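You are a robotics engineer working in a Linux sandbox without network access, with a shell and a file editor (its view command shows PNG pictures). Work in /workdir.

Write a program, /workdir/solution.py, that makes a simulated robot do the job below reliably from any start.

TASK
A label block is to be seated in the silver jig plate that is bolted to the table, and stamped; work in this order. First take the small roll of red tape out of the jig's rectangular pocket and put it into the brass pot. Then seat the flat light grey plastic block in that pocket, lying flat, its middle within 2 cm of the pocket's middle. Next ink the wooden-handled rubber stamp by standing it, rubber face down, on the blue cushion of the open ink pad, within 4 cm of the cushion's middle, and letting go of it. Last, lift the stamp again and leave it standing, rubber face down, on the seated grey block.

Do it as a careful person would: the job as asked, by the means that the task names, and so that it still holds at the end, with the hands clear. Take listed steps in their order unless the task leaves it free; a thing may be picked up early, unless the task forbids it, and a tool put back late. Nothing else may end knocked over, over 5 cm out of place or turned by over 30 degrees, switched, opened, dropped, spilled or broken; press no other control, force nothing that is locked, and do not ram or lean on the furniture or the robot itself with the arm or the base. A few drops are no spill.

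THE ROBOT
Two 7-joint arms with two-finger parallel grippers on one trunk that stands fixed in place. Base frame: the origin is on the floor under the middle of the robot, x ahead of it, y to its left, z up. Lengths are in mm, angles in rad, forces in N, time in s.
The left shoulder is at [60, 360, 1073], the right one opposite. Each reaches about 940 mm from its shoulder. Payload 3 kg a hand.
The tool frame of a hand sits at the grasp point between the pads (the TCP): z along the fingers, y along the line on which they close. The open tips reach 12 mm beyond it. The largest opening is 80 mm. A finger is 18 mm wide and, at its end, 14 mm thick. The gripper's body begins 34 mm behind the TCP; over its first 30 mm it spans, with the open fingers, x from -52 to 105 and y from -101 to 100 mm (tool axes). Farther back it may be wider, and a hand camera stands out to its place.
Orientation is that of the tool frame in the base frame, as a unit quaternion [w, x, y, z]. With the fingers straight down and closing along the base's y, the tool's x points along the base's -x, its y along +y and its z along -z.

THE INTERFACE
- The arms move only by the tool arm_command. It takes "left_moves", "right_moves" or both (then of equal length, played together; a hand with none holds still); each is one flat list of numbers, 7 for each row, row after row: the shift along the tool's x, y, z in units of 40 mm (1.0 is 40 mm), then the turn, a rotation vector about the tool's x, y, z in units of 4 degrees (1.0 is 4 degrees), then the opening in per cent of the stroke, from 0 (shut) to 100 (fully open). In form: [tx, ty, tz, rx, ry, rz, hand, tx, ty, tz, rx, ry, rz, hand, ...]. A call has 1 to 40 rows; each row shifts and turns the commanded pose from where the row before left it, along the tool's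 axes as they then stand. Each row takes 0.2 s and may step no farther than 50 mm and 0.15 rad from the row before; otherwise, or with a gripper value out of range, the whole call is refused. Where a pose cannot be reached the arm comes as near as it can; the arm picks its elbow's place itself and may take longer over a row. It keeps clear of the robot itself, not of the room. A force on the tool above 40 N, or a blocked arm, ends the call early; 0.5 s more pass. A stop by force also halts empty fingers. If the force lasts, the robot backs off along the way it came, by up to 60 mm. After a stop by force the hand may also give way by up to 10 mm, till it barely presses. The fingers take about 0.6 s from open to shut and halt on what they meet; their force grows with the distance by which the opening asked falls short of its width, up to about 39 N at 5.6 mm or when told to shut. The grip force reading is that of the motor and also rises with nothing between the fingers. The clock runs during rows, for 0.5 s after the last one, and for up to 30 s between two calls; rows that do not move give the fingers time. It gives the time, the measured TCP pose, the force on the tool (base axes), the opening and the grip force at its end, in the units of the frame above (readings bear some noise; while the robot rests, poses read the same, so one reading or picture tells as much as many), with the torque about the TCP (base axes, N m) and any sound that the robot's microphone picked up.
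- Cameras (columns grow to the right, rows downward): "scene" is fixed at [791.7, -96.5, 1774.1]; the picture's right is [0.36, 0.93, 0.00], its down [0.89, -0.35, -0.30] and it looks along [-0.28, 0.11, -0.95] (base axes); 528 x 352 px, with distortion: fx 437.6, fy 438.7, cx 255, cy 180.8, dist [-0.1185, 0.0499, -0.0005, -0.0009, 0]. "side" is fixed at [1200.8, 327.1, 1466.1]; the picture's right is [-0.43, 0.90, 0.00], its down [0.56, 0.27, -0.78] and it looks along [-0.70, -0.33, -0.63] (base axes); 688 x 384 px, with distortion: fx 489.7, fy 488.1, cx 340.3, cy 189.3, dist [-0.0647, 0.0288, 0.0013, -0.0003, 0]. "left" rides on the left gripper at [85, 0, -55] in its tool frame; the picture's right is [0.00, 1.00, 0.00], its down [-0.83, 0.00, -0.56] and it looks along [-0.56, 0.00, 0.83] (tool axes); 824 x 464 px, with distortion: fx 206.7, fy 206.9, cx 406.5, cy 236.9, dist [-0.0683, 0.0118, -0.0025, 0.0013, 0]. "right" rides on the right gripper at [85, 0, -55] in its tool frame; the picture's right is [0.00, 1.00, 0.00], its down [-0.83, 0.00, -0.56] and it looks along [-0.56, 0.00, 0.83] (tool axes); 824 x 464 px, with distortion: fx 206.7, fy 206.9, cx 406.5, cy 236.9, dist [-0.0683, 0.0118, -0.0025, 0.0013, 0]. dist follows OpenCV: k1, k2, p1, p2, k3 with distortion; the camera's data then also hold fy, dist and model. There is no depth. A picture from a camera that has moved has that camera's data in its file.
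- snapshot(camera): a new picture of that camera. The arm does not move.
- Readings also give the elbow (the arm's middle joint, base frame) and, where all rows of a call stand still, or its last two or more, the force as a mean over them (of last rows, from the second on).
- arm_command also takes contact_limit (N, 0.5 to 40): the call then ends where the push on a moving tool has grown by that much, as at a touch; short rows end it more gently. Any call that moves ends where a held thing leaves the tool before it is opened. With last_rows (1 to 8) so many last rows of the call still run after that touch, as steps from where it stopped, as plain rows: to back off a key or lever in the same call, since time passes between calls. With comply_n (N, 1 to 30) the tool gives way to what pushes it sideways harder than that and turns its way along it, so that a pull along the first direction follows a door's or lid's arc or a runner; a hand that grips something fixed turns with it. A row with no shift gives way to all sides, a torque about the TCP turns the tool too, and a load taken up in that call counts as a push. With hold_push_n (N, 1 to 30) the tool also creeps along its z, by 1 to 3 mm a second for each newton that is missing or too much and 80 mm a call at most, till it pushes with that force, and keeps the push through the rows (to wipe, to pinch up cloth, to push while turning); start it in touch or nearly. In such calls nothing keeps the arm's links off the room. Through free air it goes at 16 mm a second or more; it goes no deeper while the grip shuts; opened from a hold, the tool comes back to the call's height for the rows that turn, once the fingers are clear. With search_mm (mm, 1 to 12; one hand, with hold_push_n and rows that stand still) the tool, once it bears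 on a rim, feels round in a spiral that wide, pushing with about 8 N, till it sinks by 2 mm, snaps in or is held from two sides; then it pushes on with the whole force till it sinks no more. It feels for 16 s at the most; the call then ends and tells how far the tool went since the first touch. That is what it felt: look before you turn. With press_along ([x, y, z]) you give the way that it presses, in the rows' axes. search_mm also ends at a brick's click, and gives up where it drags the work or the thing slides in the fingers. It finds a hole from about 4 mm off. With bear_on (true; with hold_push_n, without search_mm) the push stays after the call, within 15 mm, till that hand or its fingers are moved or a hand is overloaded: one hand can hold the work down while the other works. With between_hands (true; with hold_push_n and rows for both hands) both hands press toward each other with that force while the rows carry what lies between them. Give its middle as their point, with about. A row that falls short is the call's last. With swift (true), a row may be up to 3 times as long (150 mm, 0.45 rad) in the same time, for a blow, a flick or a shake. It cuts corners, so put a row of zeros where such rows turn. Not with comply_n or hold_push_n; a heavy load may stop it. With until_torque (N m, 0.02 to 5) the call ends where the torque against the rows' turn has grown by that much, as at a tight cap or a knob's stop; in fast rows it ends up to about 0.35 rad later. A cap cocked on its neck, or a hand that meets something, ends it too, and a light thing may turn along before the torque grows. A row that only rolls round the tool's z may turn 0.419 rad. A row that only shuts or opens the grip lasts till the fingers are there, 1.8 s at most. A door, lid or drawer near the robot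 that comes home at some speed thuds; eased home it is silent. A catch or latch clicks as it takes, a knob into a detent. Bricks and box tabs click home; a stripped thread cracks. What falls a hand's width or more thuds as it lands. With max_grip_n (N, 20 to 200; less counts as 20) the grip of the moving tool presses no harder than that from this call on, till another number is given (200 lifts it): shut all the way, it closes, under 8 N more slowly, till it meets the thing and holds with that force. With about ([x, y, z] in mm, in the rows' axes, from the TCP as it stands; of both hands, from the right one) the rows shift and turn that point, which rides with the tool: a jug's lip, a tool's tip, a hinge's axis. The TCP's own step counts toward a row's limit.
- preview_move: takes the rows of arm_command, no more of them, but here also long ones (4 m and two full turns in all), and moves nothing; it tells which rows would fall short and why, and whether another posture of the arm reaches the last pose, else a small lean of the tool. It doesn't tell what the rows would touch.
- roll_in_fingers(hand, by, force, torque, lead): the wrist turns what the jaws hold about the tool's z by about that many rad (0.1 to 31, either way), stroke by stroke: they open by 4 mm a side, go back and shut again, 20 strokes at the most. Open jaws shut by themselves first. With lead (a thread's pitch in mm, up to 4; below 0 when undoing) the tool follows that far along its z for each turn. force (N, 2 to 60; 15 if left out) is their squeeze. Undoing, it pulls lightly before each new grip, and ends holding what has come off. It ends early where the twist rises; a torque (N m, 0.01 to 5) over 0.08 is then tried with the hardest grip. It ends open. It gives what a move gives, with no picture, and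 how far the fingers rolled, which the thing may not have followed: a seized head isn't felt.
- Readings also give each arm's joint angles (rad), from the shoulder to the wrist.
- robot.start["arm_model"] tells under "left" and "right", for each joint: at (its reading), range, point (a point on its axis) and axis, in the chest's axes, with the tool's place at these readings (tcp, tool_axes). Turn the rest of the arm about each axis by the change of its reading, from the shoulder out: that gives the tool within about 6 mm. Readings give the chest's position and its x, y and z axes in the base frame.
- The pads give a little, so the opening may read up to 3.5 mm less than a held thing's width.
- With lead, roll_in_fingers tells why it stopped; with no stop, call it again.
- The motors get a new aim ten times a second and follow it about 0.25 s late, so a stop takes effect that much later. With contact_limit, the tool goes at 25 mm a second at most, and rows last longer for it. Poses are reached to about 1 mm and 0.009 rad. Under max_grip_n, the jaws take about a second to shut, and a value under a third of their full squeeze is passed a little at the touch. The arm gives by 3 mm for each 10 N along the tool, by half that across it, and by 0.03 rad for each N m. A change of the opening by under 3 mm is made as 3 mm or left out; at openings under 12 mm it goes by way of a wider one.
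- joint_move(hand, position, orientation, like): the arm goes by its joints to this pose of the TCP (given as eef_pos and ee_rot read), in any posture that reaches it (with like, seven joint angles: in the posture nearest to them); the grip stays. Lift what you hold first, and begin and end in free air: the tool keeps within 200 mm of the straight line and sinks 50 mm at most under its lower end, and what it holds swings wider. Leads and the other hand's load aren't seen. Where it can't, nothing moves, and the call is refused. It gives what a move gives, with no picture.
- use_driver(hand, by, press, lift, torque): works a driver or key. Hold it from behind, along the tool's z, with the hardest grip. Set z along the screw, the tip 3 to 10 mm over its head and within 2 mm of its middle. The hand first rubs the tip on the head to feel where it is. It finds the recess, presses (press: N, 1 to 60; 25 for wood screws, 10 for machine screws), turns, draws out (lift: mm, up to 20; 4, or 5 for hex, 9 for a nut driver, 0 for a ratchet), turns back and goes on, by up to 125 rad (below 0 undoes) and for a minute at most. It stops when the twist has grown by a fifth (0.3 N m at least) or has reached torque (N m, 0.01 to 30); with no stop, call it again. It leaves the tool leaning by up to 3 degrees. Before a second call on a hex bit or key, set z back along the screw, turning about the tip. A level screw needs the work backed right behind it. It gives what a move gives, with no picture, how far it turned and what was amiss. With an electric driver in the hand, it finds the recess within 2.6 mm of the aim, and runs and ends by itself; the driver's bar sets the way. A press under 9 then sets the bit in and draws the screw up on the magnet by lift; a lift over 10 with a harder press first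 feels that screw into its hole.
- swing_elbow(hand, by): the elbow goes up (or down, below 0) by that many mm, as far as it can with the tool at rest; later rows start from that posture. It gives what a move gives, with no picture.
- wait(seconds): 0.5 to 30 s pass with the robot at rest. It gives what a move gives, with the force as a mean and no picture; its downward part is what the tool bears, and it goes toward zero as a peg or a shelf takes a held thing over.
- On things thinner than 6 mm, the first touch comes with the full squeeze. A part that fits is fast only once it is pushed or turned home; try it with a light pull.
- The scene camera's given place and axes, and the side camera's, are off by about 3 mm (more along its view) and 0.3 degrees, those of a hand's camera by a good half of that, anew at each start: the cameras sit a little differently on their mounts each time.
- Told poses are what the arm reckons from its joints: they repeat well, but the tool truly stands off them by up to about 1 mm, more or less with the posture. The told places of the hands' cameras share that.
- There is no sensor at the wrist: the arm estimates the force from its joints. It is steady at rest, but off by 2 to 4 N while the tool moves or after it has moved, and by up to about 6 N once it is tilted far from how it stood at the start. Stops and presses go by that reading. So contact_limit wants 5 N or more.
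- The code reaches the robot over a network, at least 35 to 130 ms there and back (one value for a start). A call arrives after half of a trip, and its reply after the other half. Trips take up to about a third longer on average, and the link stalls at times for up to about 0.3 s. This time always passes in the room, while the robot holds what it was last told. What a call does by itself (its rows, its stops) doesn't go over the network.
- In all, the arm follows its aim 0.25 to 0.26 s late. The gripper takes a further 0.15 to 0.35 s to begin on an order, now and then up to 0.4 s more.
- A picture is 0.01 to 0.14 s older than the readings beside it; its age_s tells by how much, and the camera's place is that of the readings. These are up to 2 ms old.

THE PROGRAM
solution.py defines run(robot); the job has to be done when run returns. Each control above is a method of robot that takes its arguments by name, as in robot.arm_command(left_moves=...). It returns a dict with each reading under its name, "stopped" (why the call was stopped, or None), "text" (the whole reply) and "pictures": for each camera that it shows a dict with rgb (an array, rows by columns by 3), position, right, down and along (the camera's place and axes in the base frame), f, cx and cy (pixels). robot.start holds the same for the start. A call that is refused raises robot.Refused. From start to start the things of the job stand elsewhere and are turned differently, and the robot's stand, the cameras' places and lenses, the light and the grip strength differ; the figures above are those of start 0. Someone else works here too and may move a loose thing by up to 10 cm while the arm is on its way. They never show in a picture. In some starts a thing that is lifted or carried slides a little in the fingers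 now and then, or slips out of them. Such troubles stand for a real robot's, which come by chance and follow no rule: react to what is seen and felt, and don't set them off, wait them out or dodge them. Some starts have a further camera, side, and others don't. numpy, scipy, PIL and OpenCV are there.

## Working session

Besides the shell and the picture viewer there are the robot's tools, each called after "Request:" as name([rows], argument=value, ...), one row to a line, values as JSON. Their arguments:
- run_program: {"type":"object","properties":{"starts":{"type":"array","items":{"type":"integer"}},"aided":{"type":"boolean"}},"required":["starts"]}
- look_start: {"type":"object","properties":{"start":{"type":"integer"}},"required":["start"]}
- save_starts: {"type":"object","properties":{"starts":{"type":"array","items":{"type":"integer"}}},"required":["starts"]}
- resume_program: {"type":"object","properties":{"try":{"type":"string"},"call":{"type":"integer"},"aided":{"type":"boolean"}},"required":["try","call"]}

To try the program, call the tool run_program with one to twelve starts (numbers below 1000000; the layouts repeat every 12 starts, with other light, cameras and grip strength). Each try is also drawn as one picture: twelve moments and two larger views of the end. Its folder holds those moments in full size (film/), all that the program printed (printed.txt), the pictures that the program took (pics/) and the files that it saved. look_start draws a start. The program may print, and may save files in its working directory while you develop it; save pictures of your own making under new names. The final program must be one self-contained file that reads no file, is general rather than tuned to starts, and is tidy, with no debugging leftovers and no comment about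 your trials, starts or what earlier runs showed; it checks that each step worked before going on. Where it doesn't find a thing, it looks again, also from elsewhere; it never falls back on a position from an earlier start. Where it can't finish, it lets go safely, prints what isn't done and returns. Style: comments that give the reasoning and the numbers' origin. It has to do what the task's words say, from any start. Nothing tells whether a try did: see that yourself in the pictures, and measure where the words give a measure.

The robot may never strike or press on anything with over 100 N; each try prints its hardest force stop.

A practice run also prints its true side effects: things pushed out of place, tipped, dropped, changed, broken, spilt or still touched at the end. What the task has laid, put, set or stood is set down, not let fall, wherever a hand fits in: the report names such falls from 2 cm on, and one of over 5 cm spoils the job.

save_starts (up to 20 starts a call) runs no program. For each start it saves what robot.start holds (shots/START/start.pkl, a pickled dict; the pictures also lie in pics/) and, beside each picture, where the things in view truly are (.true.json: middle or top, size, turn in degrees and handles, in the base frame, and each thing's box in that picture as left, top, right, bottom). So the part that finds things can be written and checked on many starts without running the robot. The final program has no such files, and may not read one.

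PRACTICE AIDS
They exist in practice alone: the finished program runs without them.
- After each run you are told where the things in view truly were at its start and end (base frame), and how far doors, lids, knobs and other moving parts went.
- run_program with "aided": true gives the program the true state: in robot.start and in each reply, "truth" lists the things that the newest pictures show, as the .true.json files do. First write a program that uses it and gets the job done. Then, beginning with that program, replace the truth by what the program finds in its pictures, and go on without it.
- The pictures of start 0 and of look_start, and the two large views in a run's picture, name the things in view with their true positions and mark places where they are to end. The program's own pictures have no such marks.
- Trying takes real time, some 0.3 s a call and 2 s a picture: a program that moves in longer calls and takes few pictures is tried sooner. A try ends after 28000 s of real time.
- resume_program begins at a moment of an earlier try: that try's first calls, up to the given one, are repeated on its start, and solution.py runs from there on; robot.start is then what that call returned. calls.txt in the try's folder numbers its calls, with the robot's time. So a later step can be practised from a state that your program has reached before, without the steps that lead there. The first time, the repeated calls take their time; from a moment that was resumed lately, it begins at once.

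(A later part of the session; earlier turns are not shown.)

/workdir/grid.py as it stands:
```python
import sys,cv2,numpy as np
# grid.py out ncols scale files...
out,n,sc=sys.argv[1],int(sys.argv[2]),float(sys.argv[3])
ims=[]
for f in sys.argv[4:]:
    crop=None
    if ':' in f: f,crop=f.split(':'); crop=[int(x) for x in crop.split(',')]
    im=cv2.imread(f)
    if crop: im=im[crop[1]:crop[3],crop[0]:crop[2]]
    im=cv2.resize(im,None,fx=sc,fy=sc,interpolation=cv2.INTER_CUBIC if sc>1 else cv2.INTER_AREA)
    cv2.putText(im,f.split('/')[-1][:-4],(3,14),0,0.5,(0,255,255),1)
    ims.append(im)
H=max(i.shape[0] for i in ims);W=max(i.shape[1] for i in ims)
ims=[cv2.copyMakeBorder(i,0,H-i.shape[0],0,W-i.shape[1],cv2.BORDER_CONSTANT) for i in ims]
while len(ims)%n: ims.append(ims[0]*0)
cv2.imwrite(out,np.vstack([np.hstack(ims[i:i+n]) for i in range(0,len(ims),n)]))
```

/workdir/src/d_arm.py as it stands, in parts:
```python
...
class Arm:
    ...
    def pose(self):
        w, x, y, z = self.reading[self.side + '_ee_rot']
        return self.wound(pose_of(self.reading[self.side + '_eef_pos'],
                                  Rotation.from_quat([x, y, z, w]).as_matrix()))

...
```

Request:
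run_program(starts=[0,1,2,3,4,5], aided=true)

```text
start 0: the program ran to its end; ended at 90 s after 219 calls; force stops 0; side effects: none; picture: runs/012_start0/film.png
truly, at the start (base frame, mm): insulating tape middle [656.0, -194.0, 799.0], turned 28.0 degrees; brass oil pot middle [682.0, 135.0, 820.0], turned 138.0 degrees; plastic test coupon middle [630.0, -14.0, 786.0], turned -90.0 degrees; pocket of the coupon jig top [660.0, -200.0, 790.0], turned -90.0 degrees; rubber stamp middle [802.0, 83.0, 819.0], turned -7.0 degrees; ink pad top [635.0, 288.0, 794.0], turned 38.0 degrees; green start button middle [590.0, -585.0, 873.0], slid to -0.0 (shut 0.0, open 5.0); ink pad middle [612.0, 317.0, 788.0], turned 38.0 degrees; speed dial middle [720.0, -620.0, 874.0], turned to 90.0 degrees (shut 0.0, open 270.0); red stop button middle [590.0, -650.0, 873.0], slid to -0.0 (shut 0.0, open 5.0); spindle plug middle [680.0, -484.0, 700.0], turned 180.0 degrees
truly, at the end (base frame, mm): insulating tape middle [847.0, -48.0, 794.0], turned 41.0 degrees; brass oil pot middle [682.0, 135.0, 820.0], turned 138.0 degrees; plastic test coupon middle [630.0, -14.0, 786.0], turned -90.0 degrees; pocket of the coupon jig top [660.0, -200.0, 790.0], turned -90.0 degrees; rubber stamp middle [802.0, 83.0, 819.0], turned -7.0 degrees; ink pad top [635.0, 288.0, 794.0], turned 38.0 degrees; red stop button middle [590.0, -650.0, 873.0], slid to -0.0 (shut 0.0, open 5.0); green start button middle [590.0, -585.0, 873.0], slid to -0.0 (shut 0.0, open 5.0); vacuum valve lever middle [595.0, -778.0, 889.0], turned to 0.0 degrees (shut 0.0, open 90.0)
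truly, parts that move: green start button slides from 0 (shut) to 5 (open) mm: -0 at the start, -0 to -0 on the way, -0 at the end; speed dial turns from 0 (shut) to 270 (open) degrees: 90 at the start, 90 to 90 on the way, 90 at the end; red stop button slides from 0 (shut) to 5 (open) mm: -0 at the start, -0 to -0 on the way, -0 at the end; vacuum valve lever turns from 0 (shut) to 90 (open) degrees: 0 at the start, 0 to 0 on the way, 0 at the end

start 1: the program ran to its end; ended at 274 s after 204 calls; force stops 0; side effects: none; picture: runs/012_start1/film.png
truly, at the start (base frame, mm): insulating tape middle [664.0, -252.0, 799.0], turned -23.0 degrees; brass oil pot middle [814.0, 12.0, 820.0], turned -179.0 degrees; plastic test coupon middle [586.0, 109.0, 786.0], turned -90.0 degrees; pocket of the coupon jig top [660.0, -250.0, 790.0], turned -90.0 degrees; rubber stamp middle [737.0, 157.0, 819.0], turned -64.0 degrees; ink pad top [620.0, 313.0, 794.0], turned -172.0 degrees; ink pad middle [625.0, 277.0, 788.0], turned -172.0 degrees
truly, at the end (base frame, mm): insulating tape middle [812.0, 12.0, 814.0], turned 29.0 degrees; brass oil pot middle [811.0, 11.0, 820.0], turned -179.0 degrees; plastic test coupon middle [662.0, -248.0, 796.0], turned -90.0 degrees; pocket of the coupon jig top [660.0, -250.0, 790.0], turned -90.0 degrees; rubber stamp middle [657.0, -237.0, 841.0], turned -102.0 degrees; ink pad top [620.0, 313.0, 794.0], turned -172.0 degrees; green start button middle [590.0, -635.0, 873.0], slid to -0.0 (shut 0.0, open 5.0); red stop button middle [590.0, -700.0, 873.0], slid to -0.0 (shut 0.0, open 5.0); vacuum valve lever middle [595.0, -828.0, 889.0], turned to 0.0 degrees (shut 0.0, open 90.0)
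truly, parts that move: green start button slides from 0 (shut) to 5 (open) mm: -0 at the start, -0 to -0 on the way, -0 at the end; red stop button slides from 0 (shut) to 5 (open) mm: -0 at the start, -0 to -0 on the way, -0 at the end; vacuum valve lever turns from 0 (shut) to 90 (open) degrees: 0 at the start, 0 to 0 on the way, 0 at the end; speed dial turns from 0 (shut) to 270 (open) degrees: 90 at the start, 90 to 90 on the way, 90 at the end; spindle shaft turns from 0 (shut) to 360 (open) degrees: 0 at the start, 0 to 0 on the way, 0 at the end

start 2: the program ran to its end; ended at 224 s after 146 calls; force stops 0; side effects: none; picture: runs/012_start2/film.png
truly, at the start (base frame, mm): insulating tape middle [667.0, -285.0, 799.0], turned 95.0 degrees; brass oil pot middle [808.0, -105.0, 820.0], turned -163.0 degrees; plastic test coupon middle [619.0, 90.0, 786.0], turned -90.0 degrees; pocket of the coupon jig top [660.0, -300.0, 790.0], turned -90.0 degrees; rubber stamp middle [754.0, 98.0, 819.0], turned -100.0 degrees; ink pad top [686.0, 263.0, 794.0], turned 67.0 degrees; ink pad middle [653.0, 277.0, 788.0], turned 67.0 degrees; spindle tool middle [899.0, 273.0, 849.0], turned 43.0 degrees; spindle shaft middle [878.0, 500.0, 854.0], turned to 0.0 degrees (shut 0.0, open 360.0); drill bit collet middle [878.0, 543.0, 854.0], turned 88.0 degrees
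truly, at the end (base frame, mm): insulating tape middle [808.0, -106.0, 815.0], turned 65.0 degrees; brass oil pot middle [808.0, -108.0, 820.0], turned -160.0 degrees; plastic test coupon middle [662.0, -299.0, 796.0], turned -90.0 degrees; pocket of the coupon jig top [660.0, -300.0, 790.0], turned -90.0 degrees; rubber stamp middle [650.0, -293.0, 841.0], turned -94.0 degrees; ink pad top [686.0, 263.0, 794.0], turned 67.0 degrees; green start button middle [590.0, -685.0, 873.0], slid to -0.0 (shut 0.0, open 5.0); red stop button middle [590.0, -750.0, 873.0], slid to -0.0 (shut 0.0, open 5.0); vacuum valve lever middle [595.0, -878.0, 889.0], turned to 0.0 degrees (shut 0.0, open 90.0)
truly, parts that move: spindle shaft turns from 0 (shut) to 360 (open) degrees: 0 at the start, 0 to 0 on the way, 0 at the end; green start button slides from 0 (shut) to 5 (open) mm: -0 at the start, -0 to -0 on the way, -0 at the end; red stop button slides from 0 (shut) to 5 (open) mm: -0 at the start, -0 to -0 on the way, -0 at the end; vacuum valve lever turns from 0 (shut) to 90 (open) degrees: 0 at the start, 0 to 0 on the way, 0 at the end; speed dial turns from 0 (shut) to 270 (open) degrees: 90 at the start, 90 to 90 on the way, 90 at the end

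start 3: the program ran to its end; ended at 208 s after 155 calls; force stops 0; side effects: none; picture: runs/012_start3/film.png
truly, at the start (base frame, mm): insulating tape middle [609.0, -232.0, 799.0], turned -128.0 degrees; brass oil pot middle [665.0, 80.0, 820.0], turned -81.0 degrees; plastic test coupon middle [575.0, -56.0, 786.0], turned -90.0 degrees; pocket of the coupon jig top [610.0, -250.0, 790.0], turned -90.0 degrees; rubber stamp middle [773.0, 39.0, 819.0], turned -109.0 degrees; ink pad top [517.0, 211.0, 794.0], turned -87.0 degrees; spindle tool middle [849.0, 323.0, 849.0], turned 43.0 degrees; ink pad middle [553.0, 213.0, 788.0], turned -87.0 degrees
truly, at the end (base frame, mm): insulating tape middle [672.0, 83.0, 815.0], turned -149.0 degrees; brass oil pot middle [670.0, 82.0, 820.0], turned -83.0 degrees; plastic test coupon middle [612.0, -250.0, 796.0], turned -90.0 degrees; pocket of the coupon jig top [610.0, -250.0, 790.0], turned -90.0 degrees; rubber stamp middle [612.0, -261.0, 841.0], turned -104.0 degrees; ink pad top [517.0, 211.0, 794.0], turned -87.0 degrees; green start button middle [540.0, -635.0, 873.0], slid to -0.0 (shut 0.0, open 5.0); red stop button middle [540.0, -700.0, 873.0], slid to -0.0 (shut 0.0, open 5.0); vacuum valve lever middle [545.0, -828.0, 889.0], turned to 0.0 degrees (shut 0.0, open 90.0); speed dial middle [670.0, -670.0, 874.0], turned to 90.0 degrees (shut 0.0, open 270.0)
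truly, parts that move: green start button slides from 0 (shut) to 5 (open) mm: -0 at the start, -0 to -0 on the way, -0 at the end; red stop button slides from 0 (shut) to 5 (open) mm: -0 at the start, -0 to -0 on the way, -0 at the end; vacuum valve lever turns from 0 (shut) to 90 (open) degrees: 0 at the start, 0 to 0 on the way, 0 at the end; speed dial turns from 0 (shut) to 270 (open) degrees: 90 at the start, 90 to 90 on the way, 90 at the end

start 4: the program ran to its end; ended at 565 s after 719 calls; force stops 0; side effects: none; picture: runs/012_start4/film.png
truly, at the start (base frame, mm): insulating tape middle [702.0, -226.0, 799.0], turned 136.0 degrees; brass oil pot middle [745.0, 197.0, 820.0], turned 11.0 degrees; plastic test coupon middle [668.0, 33.0, 786.0], turned -90.0 degrees; pocket of the coupon jig top [710.0, -200.0, 790.0], turned -90.0 degrees; rubber stamp middle [887.0, -9.0, 819.0], turned 52.0 degrees; ink pad top [712.0, 307.0, 794.0], turned 9.0 degrees; ink pad middle [706.0, 343.0, 788.0], turned 9.0 degrees
truly, at the end (base frame, mm): insulating tape middle [743.0, 193.0, 815.0], turned 73.0 degrees; brass oil pot middle [743.0, 194.0, 820.0], turned 10.0 degrees; plastic test coupon middle [712.0, -199.0, 796.0], turned -90.0 degrees; pocket of the coupon jig top [710.0, -200.0, 790.0], turned -90.0 degrees; rubber stamp middle [726.0, 44.0, 819.0], turned 56.0 degrees; ink pad top [712.0, 307.0, 794.0], turned 9.0 degrees; red stop button middle [640.0, -650.0, 873.0], slid to -0.0 (shut 0.0, open 5.0); green start button middle [640.0, -585.0, 873.0], slid to -0.0 (shut 0.0, open 5.0); vacuum valve lever middle [645.0, -778.0, 889.0], turned to 0.0 degrees (shut 0.0, open 90.0)
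truly, parts that move: red stop button slides from 0 (shut) to 5 (open) mm: -0 at the start, -0 to -0 on the way, -0 at the end; green start button slides from 0 (shut) to 5 (open) mm: -0 at the start, -0 to -0 on the way, -0 at the end; vacuum valve lever turns from 0 (shut) to 90 (open) degrees: 0 at the start, 0 to 0 on the way, 0 at the end; speed dial turns from 0 (shut) to 270 (open) degrees: 90 at the start, 90 to 90 on the way, 90 at the end

start 5: the program ran to its end; ended at 449 s after 271 calls; force stops 0; side effects: none; picture: runs/012_start5/film.png
truly, at the start (base frame, mm): insulating tape middle [256.0, -609.0, 799.0], turned 52.0 degrees; brass oil pot middle [531.0, -472.0, 820.0], turned -46.0 degrees; plastic test coupon middle [353.0, -408.0, 786.0], turned -135.0 degrees; pocket of the coupon jig top [255.0, -608.0, 790.0], turned -135.0 degrees; rubber stamp middle [612.0, -522.0, 819.0], turned -61.0 degrees; ink pad top [560.0, -189.0, 794.0], turned -159.0 degrees; green start button middle [-67.0, -831.0, 873.0], slid to -0.0 (shut 0.0, open 5.0); speed dial middle [0.0, -948.0, 874.0], turned to 90.0 degrees (shut 0.0, open 270.0); red stop button middle [-113.0, -877.0, 873.0], slid to -0.0 (shut 0.0, open 5.0); vacuum pump switch middle [-99.0, -1047.0, 877.0], turned to 0.0 degrees (shut 0.0, open 90.0); vacuum valve lever middle [-200.0, -971.0, 889.0], turned to 0.0 degrees (shut 0.0, open 90.0); spindle plug middle [68.0, -823.0, 700.0], turned 135.0 degrees
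truly, at the end (base frame, mm): insulating tape middle [541.0, -476.0, 815.0], turned -15.0 degrees; brass oil pot middle [539.0, -475.0, 820.0], turned -49.0 degrees; plastic test coupon middle [353.0, -408.0, 786.0], turned -135.0 degrees; pocket of the coupon jig top [255.0, -608.0, 790.0], turned -135.0 degrees; rubber stamp middle [612.0, -522.0, 819.0], turned -61.0 degrees; ink pad top [560.0, -189.0, 794.0], turned -159.0 degrees; green start button middle [-67.0, -831.0, 873.0], slid to -0.0 (shut 0.0, open 5.0); speed dial middle [0.0, -948.0, 874.0], turned to 90.0 degrees (shut 0.0, open 270.0); red stop button middle [-113.0, -877.0, 873.0], slid to -0.0 (shut 0.0, open 5.0); vacuum pump switch middle [-99.0, -1047.0, 877.0], turned to 0.0 degrees (shut 0.0, open 90.0); vacuum valve lever middle [-200.0, -971.0, 889.0], turned to 0.0 degrees (shut 0.0, open 90.0)
truly, parts that move: green start button slides from 0 (shut) to 5 (open) mm: -0 at the start, -0 to -0 on the way, -0 at the end; speed dial turns from 0 (shut) to 270 (open) degrees: 90 at the start, 90 to 90 on the way, 90 at the end; red stop button slides from 0 (shut) to 5 (open) mm: -0 at the start, -0 to -0 on the way, -0 at the end; vacuum pump switch turns from 0 (shut) to 90 (open) degrees: 0 at the start, 0 to 0 on the way, 0 at the end; vacuum valve lever turns from 0 (shut) to 90 (open) degrees: 0 at the start, 0 to 0 on the way, 0 at the end
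```

```bash
cd /workdir; cat > lg.sh <<'E'
#!/bin/bash
# lg.sh run [pattern to drop]
tail -n +7 runs/$1/log.txt | grep -v -E "^    see\[[0-9]+\]$" | sed 's/stopped in row/row/; s/; the commanded pose.*//' | uniq | cut -c1-${2:-170}
E
chmod +x lg.sh; ./lg.sh 012_start0 | head -30; echo; ./lg.sh 012_start4 | grep -v "true\|see\[" | head -75;  echo; ./lg.sh 012_start5 | grep -v "true\|see\[" | head -40
```

```text
    see[5] | pad e[-1.4 -3. ] 0.6d q0.79 ±12 | jig e[-2.3 -3.5] -0.1d q1.38 ±11 | block e[-1.8 -3.2] -0.1d q1.52 ±11 | pot e[-1.  -2.6] q0.91 ±12 | tape e[-2.2 -3.6] q0.8
  > transfer [5] t=7 tape pot
    see[8] | tape e[-0.   0.4] q0.95 ±5
  > pick [10] t=18 right [ 658.9 -194.3  811.5  165.    30.     0. ]
  > set_down [14] t=25 right []
      true tape [799. -49. 837.] yaw 90 tilt 90  [17]
    hold tape moved [ 2.4  0.  -2. ] -1.0d q0.98 err [ 0.3 -0.1  3.1] tilt 88.8 true 90
      STOP 20 row 3 (right hand): the arm was blocked (forearm on something outside)
   down 28.3 True
      true tape [800. -50. 835.] yaw 91 tilt 91  [24]
    hold tape moved [-0.2 -0.  -0.1] 0.3d q0.98 err [ 0.3 -0.1  2.8] tilt 89.6 true 91
      STOP 27 row 2 (right hand): the arm was blocked (forearm on something outside)
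   down 26.1 True
    hold tape moved [ 0.3 -0.   0. ] 0.2d q0.97 err [0.5 0.3 2.1] tilt 89.8 true 91
      STOP 34 row 3 (right hand): the arm was blocked (forearm on something outside)
   down 37.7 True
Setback: the tape catches on something on its way down
  > set_down [35] t=42 right []
      true tape [800. -50. 832.] yaw 90 tilt 90  [38]
    hold tape moved [-0.1 -0.   0.4] -0.2d q0.97 err [ 0.2 -0.2  3. ] tilt 89.7 true 90
      STOP 41 row 3 (right hand): the arm was blocked (forearm on something outside)
   down 26.6 True
      STOP 44 row 4 (right hand): the arm was blocked (forearm on something outside)
      STOP 45 row 3 (right hand): the arm was blocked (forearm on something outside)
  > survey [48] t=53
      true tape [847. -48. 794.] yaw 41 tilt 9  [50]
    see[50] | pad e[-1.4 -2.8] 1.7d q0.80 ±12 | block e[-1.8 -3.4] -0.1d q1.52 ±11 | pot e[-1.3 -2.6] q0.90 ±12 | tape e[-1.4 -2.7] q0.85 ±11 | stamp e[-1.2 -2.2] -0.8d q
  > transfer [50] t=61 tape pot
      preview: right hand would fall short: row 6, 7 (row 6: the arm is stretched; short by 1.0 mm and 0.087 rad; another posture of the arm reaches the last pose)
      preview: right hand would fall short: row 6, 7 (row 6: the arm is stretched; short by 2.0 mm and 0.157 rad; another posture of the arm reaches the last pose)

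  > transfer [5] t=7 tape pot
  > pick [13] t=24 right [ 706.5 -226.6  811.5  150.    30.     0. ]
  > set_down [17] t=31 right []
   down 4.8 True
  > transfer [35] t=49 tape pot
  > pick [41] t=67 left [827.1  59.5 833.5 -91.7  30.    0. ]
  > set_down [45] t=74 left ['pot']
   down 0.0 True
   station [-53.    0.2   0. ] -0.0
  > slide [60] t=95 [ 0. -8.]
   touch 0.1
   station [-0.9  0.   0. ] -0.2
  > scoop [73] t=110 right
  > lay_in [81] t=135 right
   lay 3.5 True
  > settle_block [92] t=150
   seat 0.2
  > transfer [100] t=161 stamp pad
      preview: right hand would fall short: row 3, 4, 5, 6, 7 (row 3: the arm would meet the other arm; short by 16.0 mm and 0.017 rad; no clear posture reaches the last 
      preview: right hand would fall short: row 3, 4, 5, 6, 7 (row 3: the arm would meet the other arm; short by 83.0 mm and 0.087 rad; no clear posture reaches the last 
      preview: right hand would fall short: row 3, 4, 5, 6, 7 (row 3: the arm would meet the other arm; short by 114.0 mm and 0.122 rad; no clear posture reaches the last
      preview: right hand would fall short: row 3, 4, 5, 6, 7 (row 3: the arm would meet the other arm; short by 15.0 mm and 0.017 rad; no clear posture reaches the last 
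      preview: right hand would fall short: row 5, 6, 7, 8, 9 (row 5: the arm would meet the other arm; short by 162.0 mm and 0.681 rad; no clear posture reaches the last
      preview: right hand would fall short: row 5, 6, 7, 8, 9 (row 5: the arm would meet the other arm; short by 145.0 mm and 0.611 rad; no clear posture reaches the last
      preview: right hand would fall short: row 5, 6, 7, 8, 9 (row 5: the arm would meet the other arm; short by 121.0 mm and 0.541 rad; no clear posture reaches the last
      preview: right hand would fall short: row 5, 6, 7, 8, 9 (row 5: the arm would meet the other arm; short by 163.0 mm and 0.75 rad; no clear posture reaches the last 
      preview: right hand would fall short: row 6, 7, 8, 9, 10 (row 6: the arm would meet the other arm; short by 129.0 mm and 0.611 rad; no clear posture reaches the las
      preview: right hand would fall short: row 5, 6, 7, 8, 9, 10 (row 5: the arm would meet the other arm; short by 36.0 mm and 0.175 rad; no clear posture reaches the l
Setback: no hand can take the stamp on
  > survey [116] t=179
  > transfer [128] t=213 stamp pad
      preview: left hand would fall short: row 3, 4, 5, 6 (row 3: the arm would meet the other arm; short by 204.0 mm and 0.244 rad; another posture of the arm reaches th
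      preview: left hand would fall short: row 3, 4, 5, 6 (row 3: the arm would meet the other arm; short by 192.0 mm and 0.262 rad; another posture of the arm reaches th
  > pick [135] t=218 right [886.1  -7.9 840.  180.  -55.    0. ]
  > set_down [139] t=225 right []
   down 1.9 True
  > transfer [148] t=234 stamp pad
      preview: left hand would fall short: row 3, 4, 5, 6 (row 3: the arm would meet the other arm; short by 133.0 mm and 0.262 rad; another posture of the arm reaches th
      preview: left hand would fall short: row 3, 4, 5, 6 (row 3: the arm would meet the other arm; short by 130.0 mm and 0.07 rad; another posture of the arm reaches the
      preview: left hand would fall short: row 3, 4, 5, 6 (row 3: the arm would meet the other arm; short by 112.0 mm and 0.262 rad; another posture of the arm reaches th
      preview: left hand would fall short: row 3, 4, 5 (row 3: the arm would meet the other arm; short by 77.0 mm and 0.192 rad; another posture of the arm reaches the la
      preview: left hand would fall short: row 4, 5 (row 4: the arm would meet the other arm; short by 40.0 mm and 0.0 rad; another posture of the arm reaches the last po
      preview: left hand would fall short: row 3, 4, 5, 6 (row 3: the arm would meet the other arm; short by 110.0 mm and 0.035 rad; another posture of the arm reaches th
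      preview: left hand would fall short: row 3, 4, 5, 6 (row 3: the arm would meet the other arm; short by 141.0 mm and 0.122 rad; another posture of the arm reaches th
      preview: left hand would fall short: row 3, 4, 5, 6 (row 3: the arm would meet the other arm; short by 138.0 mm and 0.105 rad; another posture of the arm reaches th
      preview: left hand would fall short: row 3, 4, 5, 6 (row 3: the arm would meet the other arm; short by 107.0 mm and 0.017 rad; another posture of the arm reaches th
      preview: left hand would fall short: row 5, 6 (row 5: the arm would meet the other arm; short by 40.0 mm and 0.0 rad; another posture of the arm reaches the last po
      preview: left hand would fall short: row 3, 4, 5, 6 (row 3: the arm would meet the other arm; short by 61.0 mm and 0.035 rad; another posture of the arm reaches the
      preview: left hand would fall short: row 3, 4, 5, 6 (row 3: the arm would meet the other arm; short by 61.0 mm and 0.105 rad; another posture of the arm reaches the
      preview: left hand would fall short: row 3, 4, 5, 6 (row 3: the arm would meet the other arm; short by 61.0 mm and 0.14 rad; another posture of the arm reaches the 
      preview: left hand would fall short: row 3, 4, 5, 6 (row 3: the arm would meet the other arm; short by 61.0 mm and 0.157 rad; another posture of the arm reaches the
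      preview: left hand would fall short: row 3, 4, 5, 6 (row 3: the arm would meet the other arm; short by 73.0 mm and 0.035 rad; another posture of the arm reaches the
      preview: left hand would fall short: row 3, 4, 5, 6 (row 3: the arm would meet the other arm; short by 61.0 mm and 0.175 rad; another posture of the arm reaches the
      preview: left hand would fall short: row 3, 4, 5, 6 (row 3: the arm would meet the other arm; short by 61.0 mm and 0.07 rad; another posture of the arm reaches the 
      preview: left hand would fall short: row 3, 4, 5, 6 (row 3: the arm would meet the other arm; short by 83.0 mm and 0.052 rad; another posture of the arm reaches the
      preview: left hand would fall short: row 3, 4, 5, 6 (row 3: the arm would meet the other arm; short by 59.0 mm and 0.017 rad; another posture of the arm reaches the
      preview: left hand would fall short: row 4, 5, 6, 7 (row 4: the arm would meet the other arm; short by 73.0 mm and 0.244 rad; another posture of the arm reaches the
  > pick [173] t=243 right [725.7  51.4 840.  105.   15.    0. ]
  > set_down [177] t=251 right []
   down -2.7 True
  > transfer [186] t=258 stamp pad
      preview: left hand would fall short: row 3, 4, 5, 6 (row 3: the arm would meet the other arm; short by 58.0 mm and 0.017 rad; another posture of the arm reaches the
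      preview: left hand would fall short: row 3, 4, 5, 6 (row 3: the arm would meet the other arm; short by 61.0 mm and 0.087 rad; another posture of the arm reaches the
      preview: left hand would fall short: row 3, 4, 5, 6 (row 3: the arm would meet the other arm; short by 61.0 mm and 0.105 rad; another posture of the arm reaches the
      preview: left hand would fall short: row 3, 4, 5, 6 (row 3: the arm would meet the other arm; short by 61.0 mm and 0.14 rad; another posture of the arm reaches the 
      preview: left hand would fall short: row 3, 4, 5, 6 (row 3: the arm would meet the other arm; short by 61.0 mm and 0.035 rad; another posture of the arm reaches the
      preview: left hand would fall short: row 3, 4, 5, 6 (row 3: the arm would meet the other arm; short by 61.0 mm and 0.157 rad; another posture of the arm reaches the
      preview: left hand would fall short: row 3, 4, 5, 6 (row 3: the arm would meet the other arm; short by 61.0 mm and 0.175 rad; another posture of the arm reaches the
      preview: left hand would fall short: row 3, 4, 5, 6 (row 3: the arm would meet the other arm; short by 67.0 mm and 0.017 rad; another posture of the arm reaches the
      preview: left hand would fall short: row 3, 4, 5, 6 (row 3: the arm would meet the other arm; short by 61.0 mm and 0.07 rad; another posture of the arm reaches the 
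      preview: left hand would fall short: row 3, 4, 5, 6 (row 3: the arm would meet the other arm; short by 76.0 mm and 0.052 rad; another posture of the arm reaches the
      preview: left hand would fall short: row 3, 4, 5, 6 (row 3: the arm would meet the other arm; short by 61.0 mm and 0.017 rad; another posture of the arm reaches the
      preview: left hand would fall short: row 3, 4, 5, 6 (row 3: the arm would meet the other arm; short by 61.0 mm and 0.087 rad; another posture of the arm reaches the
      preview: left hand would fall short: row 3, 4, 5, 6 (row 3: the arm would meet the other arm; short by 61.0 mm and 0.035 rad; another posture of the arm reaches the
      preview: left hand would fall short: row 3, 4, 5, 6 (row 3: the arm would meet the other arm; short by 60.0 mm and 0.105 rad; another posture of the arm reaches the

  > transfer [5] t=6 tape pot
      preview: right hand would fall short: row 2, 3, 4 (row 2: joint 4 at its end (1 is at the shoulder); short by 99.0 mm and 0.192 rad; another posture of the arm reac
      preview: right hand would fall short: row 2, 3, 4, 5 (row 2: joint 4 at its end (1 is at the shoulder); short by 109.0 mm and 0.175 rad; another posture of the arm 
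Setback: the right arm did not get through: it fell short
  > survey [12] t=14
  > transfer [17] t=24 tape pot
  > pick [22] t=29 right [ 255.5 -606.8  811.5  -90.    30.     0. ]
  > set_down [26] t=36 right []
   down -2.3 True
  > transfer [35] t=46 tape pot
  > pick [40] t=53 right [ 435.9 -579.9  836.1    3.9   15.     0. ]
  > set_down [44] t=60 right ['pot']
   down -5.4 False
Setback: the edge of the bench is not in sight
  > survey [64] t=86
Setback: the edge of the bench is not in sight
  > survey [77] t=108
Setback: the edge of the bench is not in sight
  > survey [90] t=131
Setback: the edge of the bench is not in sight
  > survey [103] t=153
Setback: the edge of the bench is not in sight
  > survey [116] t=175
Setback: the edge of the bench is not in sight
  > survey [129] t=198
Setback: the edge of the bench is not in sight
  > survey [142] t=220
Setback: the edge of the bench is not in sight
  > survey [155] t=243
Setback: the edge of the bench is not in sight
  > survey [168] t=265
Setback: the edge of the bench is not in sight
  > survey [181] t=287
Setback: the edge of the bench is not in sight
  > survey [194] t=311
Setback: the edge of the bench is not in sight
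  > survey [207] t=334
Setback: the edge of the bench is not in sight
  > survey [220] t=356
Setback: the edge of the bench is not in sight
```

```bash
cd /workdir && ls runs/012_start0/film; head -c 1500 runs/012_start0/calls.txt; python3 grid.py /tmp/a.png 3 0.8 $(ls runs/012_start0/film/*.png | sed -n '3,8p')
```

```text
00_0s.png
01_16s.png
02_29s.png
03_47s.png
04_61s.png
05_65s.png
06_68s.png
07_73s.png
08_78s.png
09_82s.png
10_85s.png
11_90s.png
1 3.8 s arm_command
2 6.7 s arm_command
3 6.8 s snapshot
4 6.9 s snapshot
5 7.1 s snapshot
6 9.1 s preview_move
7 16.5 s arm_command
8 16.6 s snapshot
9 17.3 s preview_move
10 18.1 s arm_command
11 18.8 s arm_command
12 22.6 s arm_command
13 24.3 s arm_command
14 25.4 s arm_command
15 25.5 s preview_move
16 29.3 s arm_command
17 29.4 s snapshot
18 29.7 s preview_move
19 30.5 s arm_command
20 31.6 s arm_command
21 32.3 s arm_command
22 32.4 s preview_move
23 33.8 s arm_command
24 33.9 s snapshot
25 34.2 s preview_move
26 35.0 s arm_command
27 36.0 s arm_command
28 37.0 s arm_command
29 37.1 s preview_move
30 38.5 s arm_command
31 38.5 s snapshot
32 38.9 s preview_move
33 39.7 s arm_command
34 41.5 s arm_command
35 42.3 s arm_command
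36 42.4 s preview_move
37 43.8 s arm_command
38 43.8 s snapshot
39 44.2 s preview_move
40 45.0 s arm_command
41 46.0 s arm_command
42 46.8 s arm_command
43 46.9 s preview_move
44 48.4 s arm_command
45 49.5 s arm_command
46 50.7 s arm_command
47 52.0 s arm_command
48 53.4 s arm_command
49 60.8 s arm_command
50 60.8 s snapshot
51 61.7 s preview_move
52 61.8 s preview_move
53 61.9 s preview_move
54 62.0 s preview_move
55 62.0 s preview_move
56 62.1 s preview_move
57 62.2 s preview_move
58 62.2 s preview_move
59 62.3 s snapshot
60 63.2 s preview_move
61 63.3 s preview_move
62 63.4 s preview_move
63 63.4 s preview_move
64 63.5 s preview_move
65 63.6 s preview_move
66 63.6 s preview_move
67 63.7 s snapshot
68 64.7 s preview_move
69 64.7 s preview_move
70
```

View /tmp/a.png

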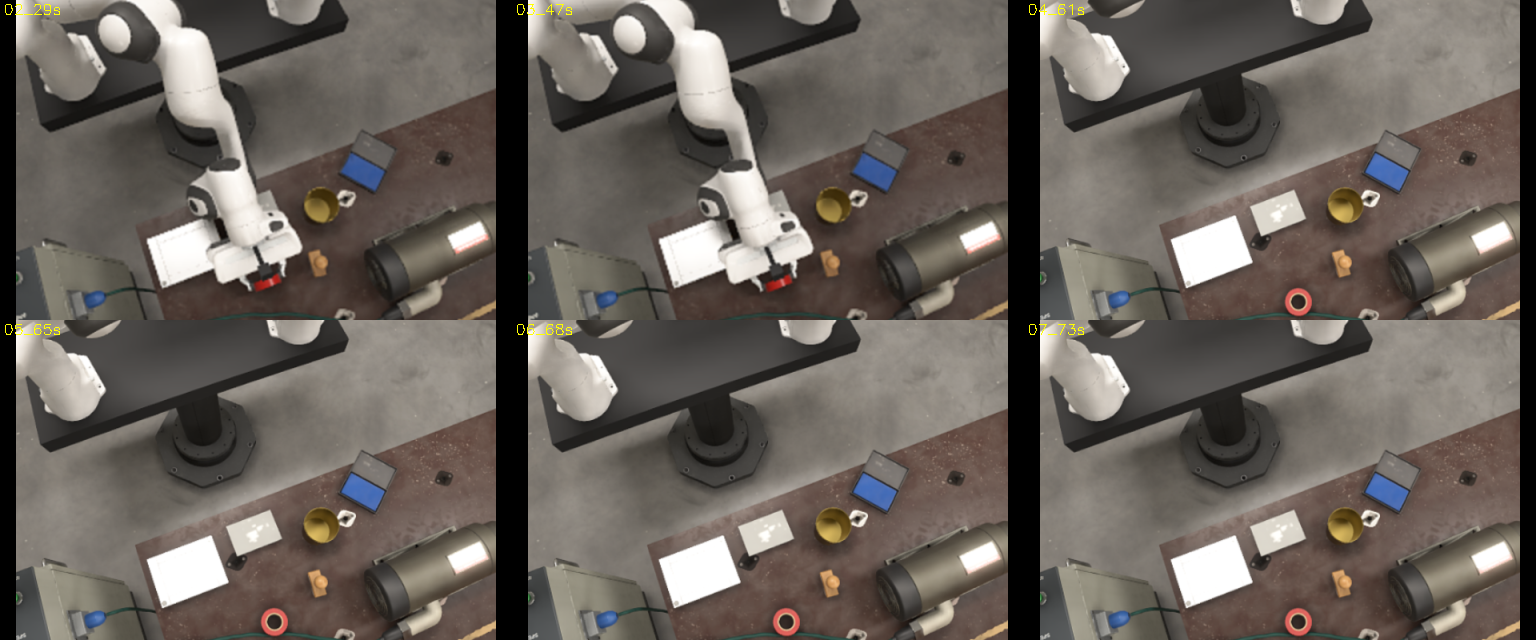

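```bash
cd /workdir && ls && wc -l src/* && cat src/a_head.py src/b_vision.py
```

```text
build.py
cls.py
data.py
dev
ed.py
geo.py
grid.py
lg.sh
mont.py
pics
runs
shots
solution.py
src
start0
summ.py
t_dbg.py
t_scene.py
  110 src/a_head.py
  206 src/b_vision.py
  273 src/c_bench.py
  188 src/d_arm.py
  203 src/e_plan.py
  420 src/f_job.py
   65 src/z_debug.py
 1465 total
"""Tape into the pot, block into the jig, ink the stamp, stand it on the block.

Lengths are in mm and angles in degrees, in the robot's base frame.  The sizes
of the things were measured on pictures of them and by touching them; where
they stand is found anew in the pictures, and again before each grip.
"""
import contextlib
import functools
import itertools
import math

import cv2
import numpy as np
from scipy.optimize import minimize
from scipy.spatial.transform import Rotation

UP = np.array([0.0, 0.0, 1.0])
TABLE = 780.0                    # the bench top above the floor
TALLEST = 145.0                  # the spindle, the tallest thing on it, is 138 high
JIG = (170.0, 125.0, 15.0)       # length, width, height of the rim
POCKET = (124.0, 84.0, 10.0)     # length, width, height of the floor
BLOCK = (120.0, 80.0, 12.0)
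CUSHION = (96.0, 58.0, 14.0)
PAD = (110.0, 144.0, 16.0)       # the open case: the lid lies beside the cushion
TAPE_RADIUS, TAPE_WIDTH = 31.0, 19.0
POT_RADIUS, POT_HEIGHT, POT_FLOOR = 42.0, 80.0, 4.0
KNOB = 62.0                      # the middle of the stamp's knob above its rubber


def turn(axis, angle):
    c, s = math.cos(math.radians(angle)), math.sin(math.radians(angle))
    return np.array({'x': ((1, 0, 0), (0, c, -s), (0, s, c)),
                     'y': ((c, 0, s), (0, 1, 0), (-s, 0, c)),
                     'z': ((c, -s, 0), (s, c, 0), (0, 0, 1))}[axis])


def heading(angle):
    return np.array([np.cos(np.radians(angle)), np.sin(np.radians(angle)), 0.0])


def bearing(vector):
    return math.degrees(math.atan2(vector[1], vector[0]))


def wrap(angle, period=360.0):
    return (angle + period / 2) % period - period / 2


def apart(a, b):
    """Distance on the level."""
    return float(np.hypot(a[0] - b[0], a[1] - b[1]))


def box(length, width, low, high, y=0.0):
    return np.array([(i * length / 2, y + j * width / 2, z)
                     for i in (-1, 1) for j in (-1, 1) for z in (low, high)])


def lathe(*rings):
    """A convex body of revolution, from (radius, height) pairs."""
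    return np.array([radius * heading(angle) + z * UP
                     for radius, z in rings for angle in range(0, 360, 15)])


# Each shape is a list of convex parts.  The origin is in the middle of the
# underside, except for the tape, which has it in its centre.
SHAPES = {
    'tape': [lathe((TAPE_RADIUS, -TAPE_WIDTH / 2), (TAPE_RADIUS, TAPE_WIDTH / 2))],
    'pot': [lathe((33.5, 0), (POT_RADIUS, POT_HEIGHT))],
    'stamp': [box(62, 32, 2, 17), lathe((8.5, 17), (7, 34)),
              lathe((7, 34), (15, 57), (15, 68), (4, 78))],
    'pad': [box(PAD[0], PAD[1], 0, PAD[2], y=36.5)],
    'block': [box(BLOCK[0], BLOCK[1], 0, BLOCK[2])],
    'jig': [box(JIG[0], JIG[1], 0, JIG[2])],
}
# What the cameras pick out of the flat things is their upper face alone.
FACES = {**SHAPES,
         'pad': [box(CUSHION[0], CUSHION[1], CUSHION[2], CUSHION[2])],
         'block': [box(BLOCK[0], BLOCK[1], BLOCK[2], BLOCK[2])],
         'jig': [box(JIG[0], JIG[1], JIG[2], JIG[2])]}


class Thing:
    """A thing at a pose.  `doubt` is how far off that pose may be."""

    def __init__(self, name, at, axes, doubt=0.0):
        self.name, self.at, self.axes, self.doubt = name, np.array(at, float), axes, doubt

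    @property
    def yaw(self):
        return bearing(self.axes[:, 0])

    @property
    def upright(self):
        return abs(self.axes[2, 2]) > 0.9

    def parts(self, shapes=SHAPES):
        return [part @ self.axes.T + self.at for part in shapes[self.name]]

    def local(self, point):
        return (np.asarray(point) - self.at) @ self.axes

    def covers(self, point, size, margin=0.0):
        x, y, _ = self.local([point[0], point[1], self.at[2]])
        return abs(x) < size[0] / 2 + margin and abs(y) < size[1] / 2 + margin


class Setback(Exception):
    """A step did not go as planned; the job goes on from a fresh look."""


# ---------------------------------------------------------------- pictures

def disc(radius):
    size = 2 * max(int(round(radius)), 1) + 1
    return cv2.getStructuringElement(cv2.MORPH_ELLIPSE, (size, size))


def opened(mask, radius):
    return cv2.morphologyEx(mask.astype(np.uint8), cv2.MORPH_OPEN, disc(radius)) > 0


def closed(mask, radius):
    return cv2.morphologyEx(mask.astype(np.uint8), cv2.MORPH_CLOSE, disc(radius)) > 0


def grown(mask, radius):
    return cv2.dilate(mask.astype(np.uint8), disc(radius)) > 0


def paint(shape, outlines):
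    """A mask of the convex hulls of sets of pixel positions."""
    mask = np.zeros(shape, np.uint8)
    for points in outlines:
        hull = cv2.convexHull(np.round(np.clip(points, -4000, 4000) * 16).astype(np.int32))
        cv2.fillConvexPoly(mask, hull, 1, cv2.LINE_8, 4)
    return mask


class View:
    """A picture without its lens distortion, sorted into colours."""

    BORDER = 30  # straightening pushes the picture's corners outward

    def __init__(self, picture, own_parts=()):
        self.at = np.array(picture['position'], float)
        self.axes = np.array([picture[key] for key in ('right', 'down', 'along')], float)
        lens = np.array([[picture['f'], 0, picture['cx']],
                         [0, picture.get('fy', picture['f']), picture['cy']], [0, 0, 1]])
        self.lens = lens + [[0, 0, self.BORDER], [0, 0, self.BORDER], [0, 0, 0]]
        raw = np.asarray(picture['rgb'], np.float32)
        self.shape = tuple(side + 2 * self.BORDER for side in raw.shape[:2])
        maps = cv2.initUndistortRectifyMap(lens, np.array(picture.get('dist', [0.0] * 5)), None,
                                           self.lens, self.shape[::-1], cv2.CV_32FC1)
        rgb = cv2.remap(raw, *maps, cv2.INTER_LINEAR, borderMode=cv2.BORDER_REPLICATE)
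        self.seen = cv2.remap(np.ones(raw.shape[:2], np.uint8), *maps, cv2.INTER_NEAREST) > 0
        self.sort_colours(cv2.GaussianBlur(rgb, (0, 0), 0.6))
        if len(own_parts):
            self.seen &= ~grown(self.outline(own_parts), 3)

    def sort_colours(self, rgb):
        """Colours are logs of red and blue over green, which shading leaves alone."""
        log = np.log(rgb + 4)
        red, blue = log[..., 0] - log[..., 1], log[..., 2] - log[..., 1]
        self.light = rgb[..., 1]
        clipped = rgb.max(axis=2) > 249
        # The floor and the robot are grey, so the commonest bright colour is the cast.
        bright = self.seen & (self.light > 70) & ~clipped
        cast = np.array([0.04, -0.06])
        for radius in (0.12, 0.08, 0.05, 0.04):
            near = bright & (np.hypot(red - cast[0], blue - cast[1]) < radius)
            if near.any():
                cast = np.array([np.median(red[near]), np.median(blue[near])])
        red, yellow = red - cast[0], cast[1] - blue
        self.table = (red > 0.07) & (red < 0.42) & (yellow < 0.8 * red)
        self.grey = (np.hypot(red, yellow) < 0.09) | (rgb.min(axis=2) > 215)
        self.colour = {
            'tape': (red > 0.42) & (yellow < 0.5 * red),
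            'pot': (yellow > 0.35) & (red > 0.1 * yellow) & (red < 0.42 * yellow),
            'stamp': (yellow > 0.18) & (red > 0.42 * yellow) & (red < 1.1 * yellow),
            'pad': (yellow < -0.2) & (red < -0.08),
        }

    def depth(self, points):
        return (points - self.at) @ self.axes[2]

    def project(self, points):
        local = (points - self.at) @ self.axes.T @ self.lens.T
        return local[..., :2] / np.maximum(local[..., 2:], 1.0)

    def at_height(self, pixel, z):
        """Where the ray through a pixel meets a level, or None."""
        ray = np.linalg.solve(self.lens, [pixel[0], pixel[1], 1.0]) @ self.axes
        run = (z - self.at[2]) / ray[2]
        return self.at + run * ray if run > 0 else None

    def sample(self, image, points):
        """The image's values where a grid of points appears, 0 outside."""
        pixels = self.project(points).astype(np.float32)
        pixels[self.depth(points) < 5] = -9
        return cv2.remap(image.astype(np.float32), pixels, None, cv2.INTER_LINEAR)

    def outline(self, parts):
        return paint(self.shape, [self.project(part) for part in parts]) > 0

    def grain(self, point):
        """The width of one pixel on a level face at that point."""
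        offset = point - self.at
        distance = np.linalg.norm(offset)
        slant = distance / max(abs(offset[2]), 1.0)
        return distance * np.sqrt(slant) / self.lens[0, 0]


def fit(view, weight, posed, units, size=160):
    """Move a shape till its outline holds the most weight.

    `posed` turns a vector of changes into a Thing, and `units` are the first
    steps.  The picture is enlarged to `size` pixels across the shape, so that
    the outline settles on fractions of a pixel.
    """
    pixels = view.project(np.vstack(posed(np.zeros(len(units))).parts(FACES)))
    low, high = pixels.min(axis=0), pixels.max(axis=0)
    span = max(high - low) + 4
    scale, corner = size / span, low - 0.4 * span
    width, height = np.ceil((high - low + 0.8 * span) * scale).astype(int)
    crop = cv2.warpAffine(weight, np.column_stack([np.eye(2), -corner]) * scale, (width, height))

    def loss(steps):
        parts = posed(steps * units).parts(FACES)
        mask = paint(crop.shape, [(view.project(part) - corner) * scale for part in parts])
        return -float(np.dot(crop.ravel(), mask.ravel())) / scale ** 2

    steps = np.zeros(len(units))
    for stride in (1.0, 0.3):
        simplex = steps + np.vstack([np.zeros(len(units)), stride * np.eye(len(units))])
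        best = minimize(loss, steps, method='Nelder-Mead', options={
            'initial_simplex': simplex, 'xatol': 0.02, 'fatol': np.inf, 'maxfev': 200})
        steps = best.x
    return posed(steps * units), -best.fun


def sliding(thing):
    """The poses of a thing that is shifted and turned on what it stands on."""
    def posed(change):
        axes = turn('z', change[2]) @ thing.axes if len(change) > 2 else thing.axes
        return Thing(thing.name, thing.at + [change[0], change[1], 0.0], axes)
    return posed


class Patch:
    """A patch of one thing's colour, to be explained by a pose of that thing."""

    def __init__(self, view, name, mask):
        self.view, self.name = view, name
        self.middle = (columns.mean(), rows.mean())
        if len(FACES[name]) == 1:  # convex: the bore, or what stands in or on it, counts too
            mask = paint(view.shape, [np.column_stack([columns, rows])]) > 0
        self.mask = mask & view.seen
        # Other coloured things may stand in front, so they count neither way.
        others = np.any([opened(other, 2) for key, other in view.colour.items()], axis=0)
        self.open = view.seen & (self.mask | ~others)
        self.weight = cv2.GaussianBlur((self.mask - 0.5).astype(np.float32) * self.open, (0, 0), 1.5)

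    def overlap(self, thing):
        outline = self.view.outline(thing.parts(FACES)) & self.open
        return (outline & self.mask).sum() / max((outline | self.mask).sum(), 1)

    def in_sight(self, thing):
        """The share of the thing's outline that nothing hides."""
        outline = self.view.outline(thing.parts(FACES))
        return (outline & self.open).sum() / max(outline.sum(), 1)

    def explain(self, guesses, units):
        """Fit the two likeliest guesses; gives the better and its overlap with the patch."""
        def gain(thing):
            return self.weight[self.view.outline(thing.parts(FACES))].sum()
        fits = [fit(self.view, self.weight, sliding(guess), np.array(units))
                for guess in sorted(guesses, key=gain, reverse=True)[:2]]
        thing = max(fits, key=lambda found: found[1])[0]
        return thing, self.overlap(thing)


def patches(view, name):
    """The masks of the larger patches of a thing's colour, the largest first."""
    mask = view.colour[name] & view.seen
    if name == 'stamp':  # the tape's core and the pot's fringe have the colour of wood
        mask &= ~closed(opened(view.colour['tape'], 1), 8) & ~grown(opened(view.colour['pot'], 2), 2)
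    mask = opened(mask, 1)
    count, labels, stats, _ = cv2.connectedComponentsWithStats(grown(mask, 2).astype(np.uint8))
    for label in 1 + np.argsort(-stats[1:, cv2.CC_STAT_AREA])[:12]:
        patch = mask & (labels == label)
        if patch.sum() >= 30:
            yield patch


def fit_plate(view, guess):
    """Settle the jig's or the block's upper face on its bright outline.

    The weight is brightness less its local mean, so only outlines count and
    a bright neighbour or the floor behind doesn't draw the face away.
    """
    for blur in (6.0, 2.0):  # mm: first to catch the outline, then to be exact
        inside = view.outline(guess.parts(FACES)) & view.seen
        around = grown(inside, 20) & view.table & view.seen
        if inside.sum() < 50 or around.sum() < 50:
            return None
        dark, pale = np.median(view.light[around]), np.percentile(view.light[inside], 35)
        level = np.clip((view.light - dark) / max(pale - dark, 20.0), 0, 1)
        seen = view.seen.astype(np.float32)
        sigma = max(blur * view.lens[0, 0] / view.depth(guess.at), 1.0)
        fine, broad = [cv2.GaussianBlur(level * seen, (0, 0), s) / (cv2.GaussianBlur(seen, (0, 0), s) + 1e-3)
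                       for s in (0.5 * sigma, 1.5 * sigma)]
        guess, _ = fit(view, (fine - broad) * seen, sliding(guess), np.array([blur, blur, blur / 2]), 360)
    return guess
```

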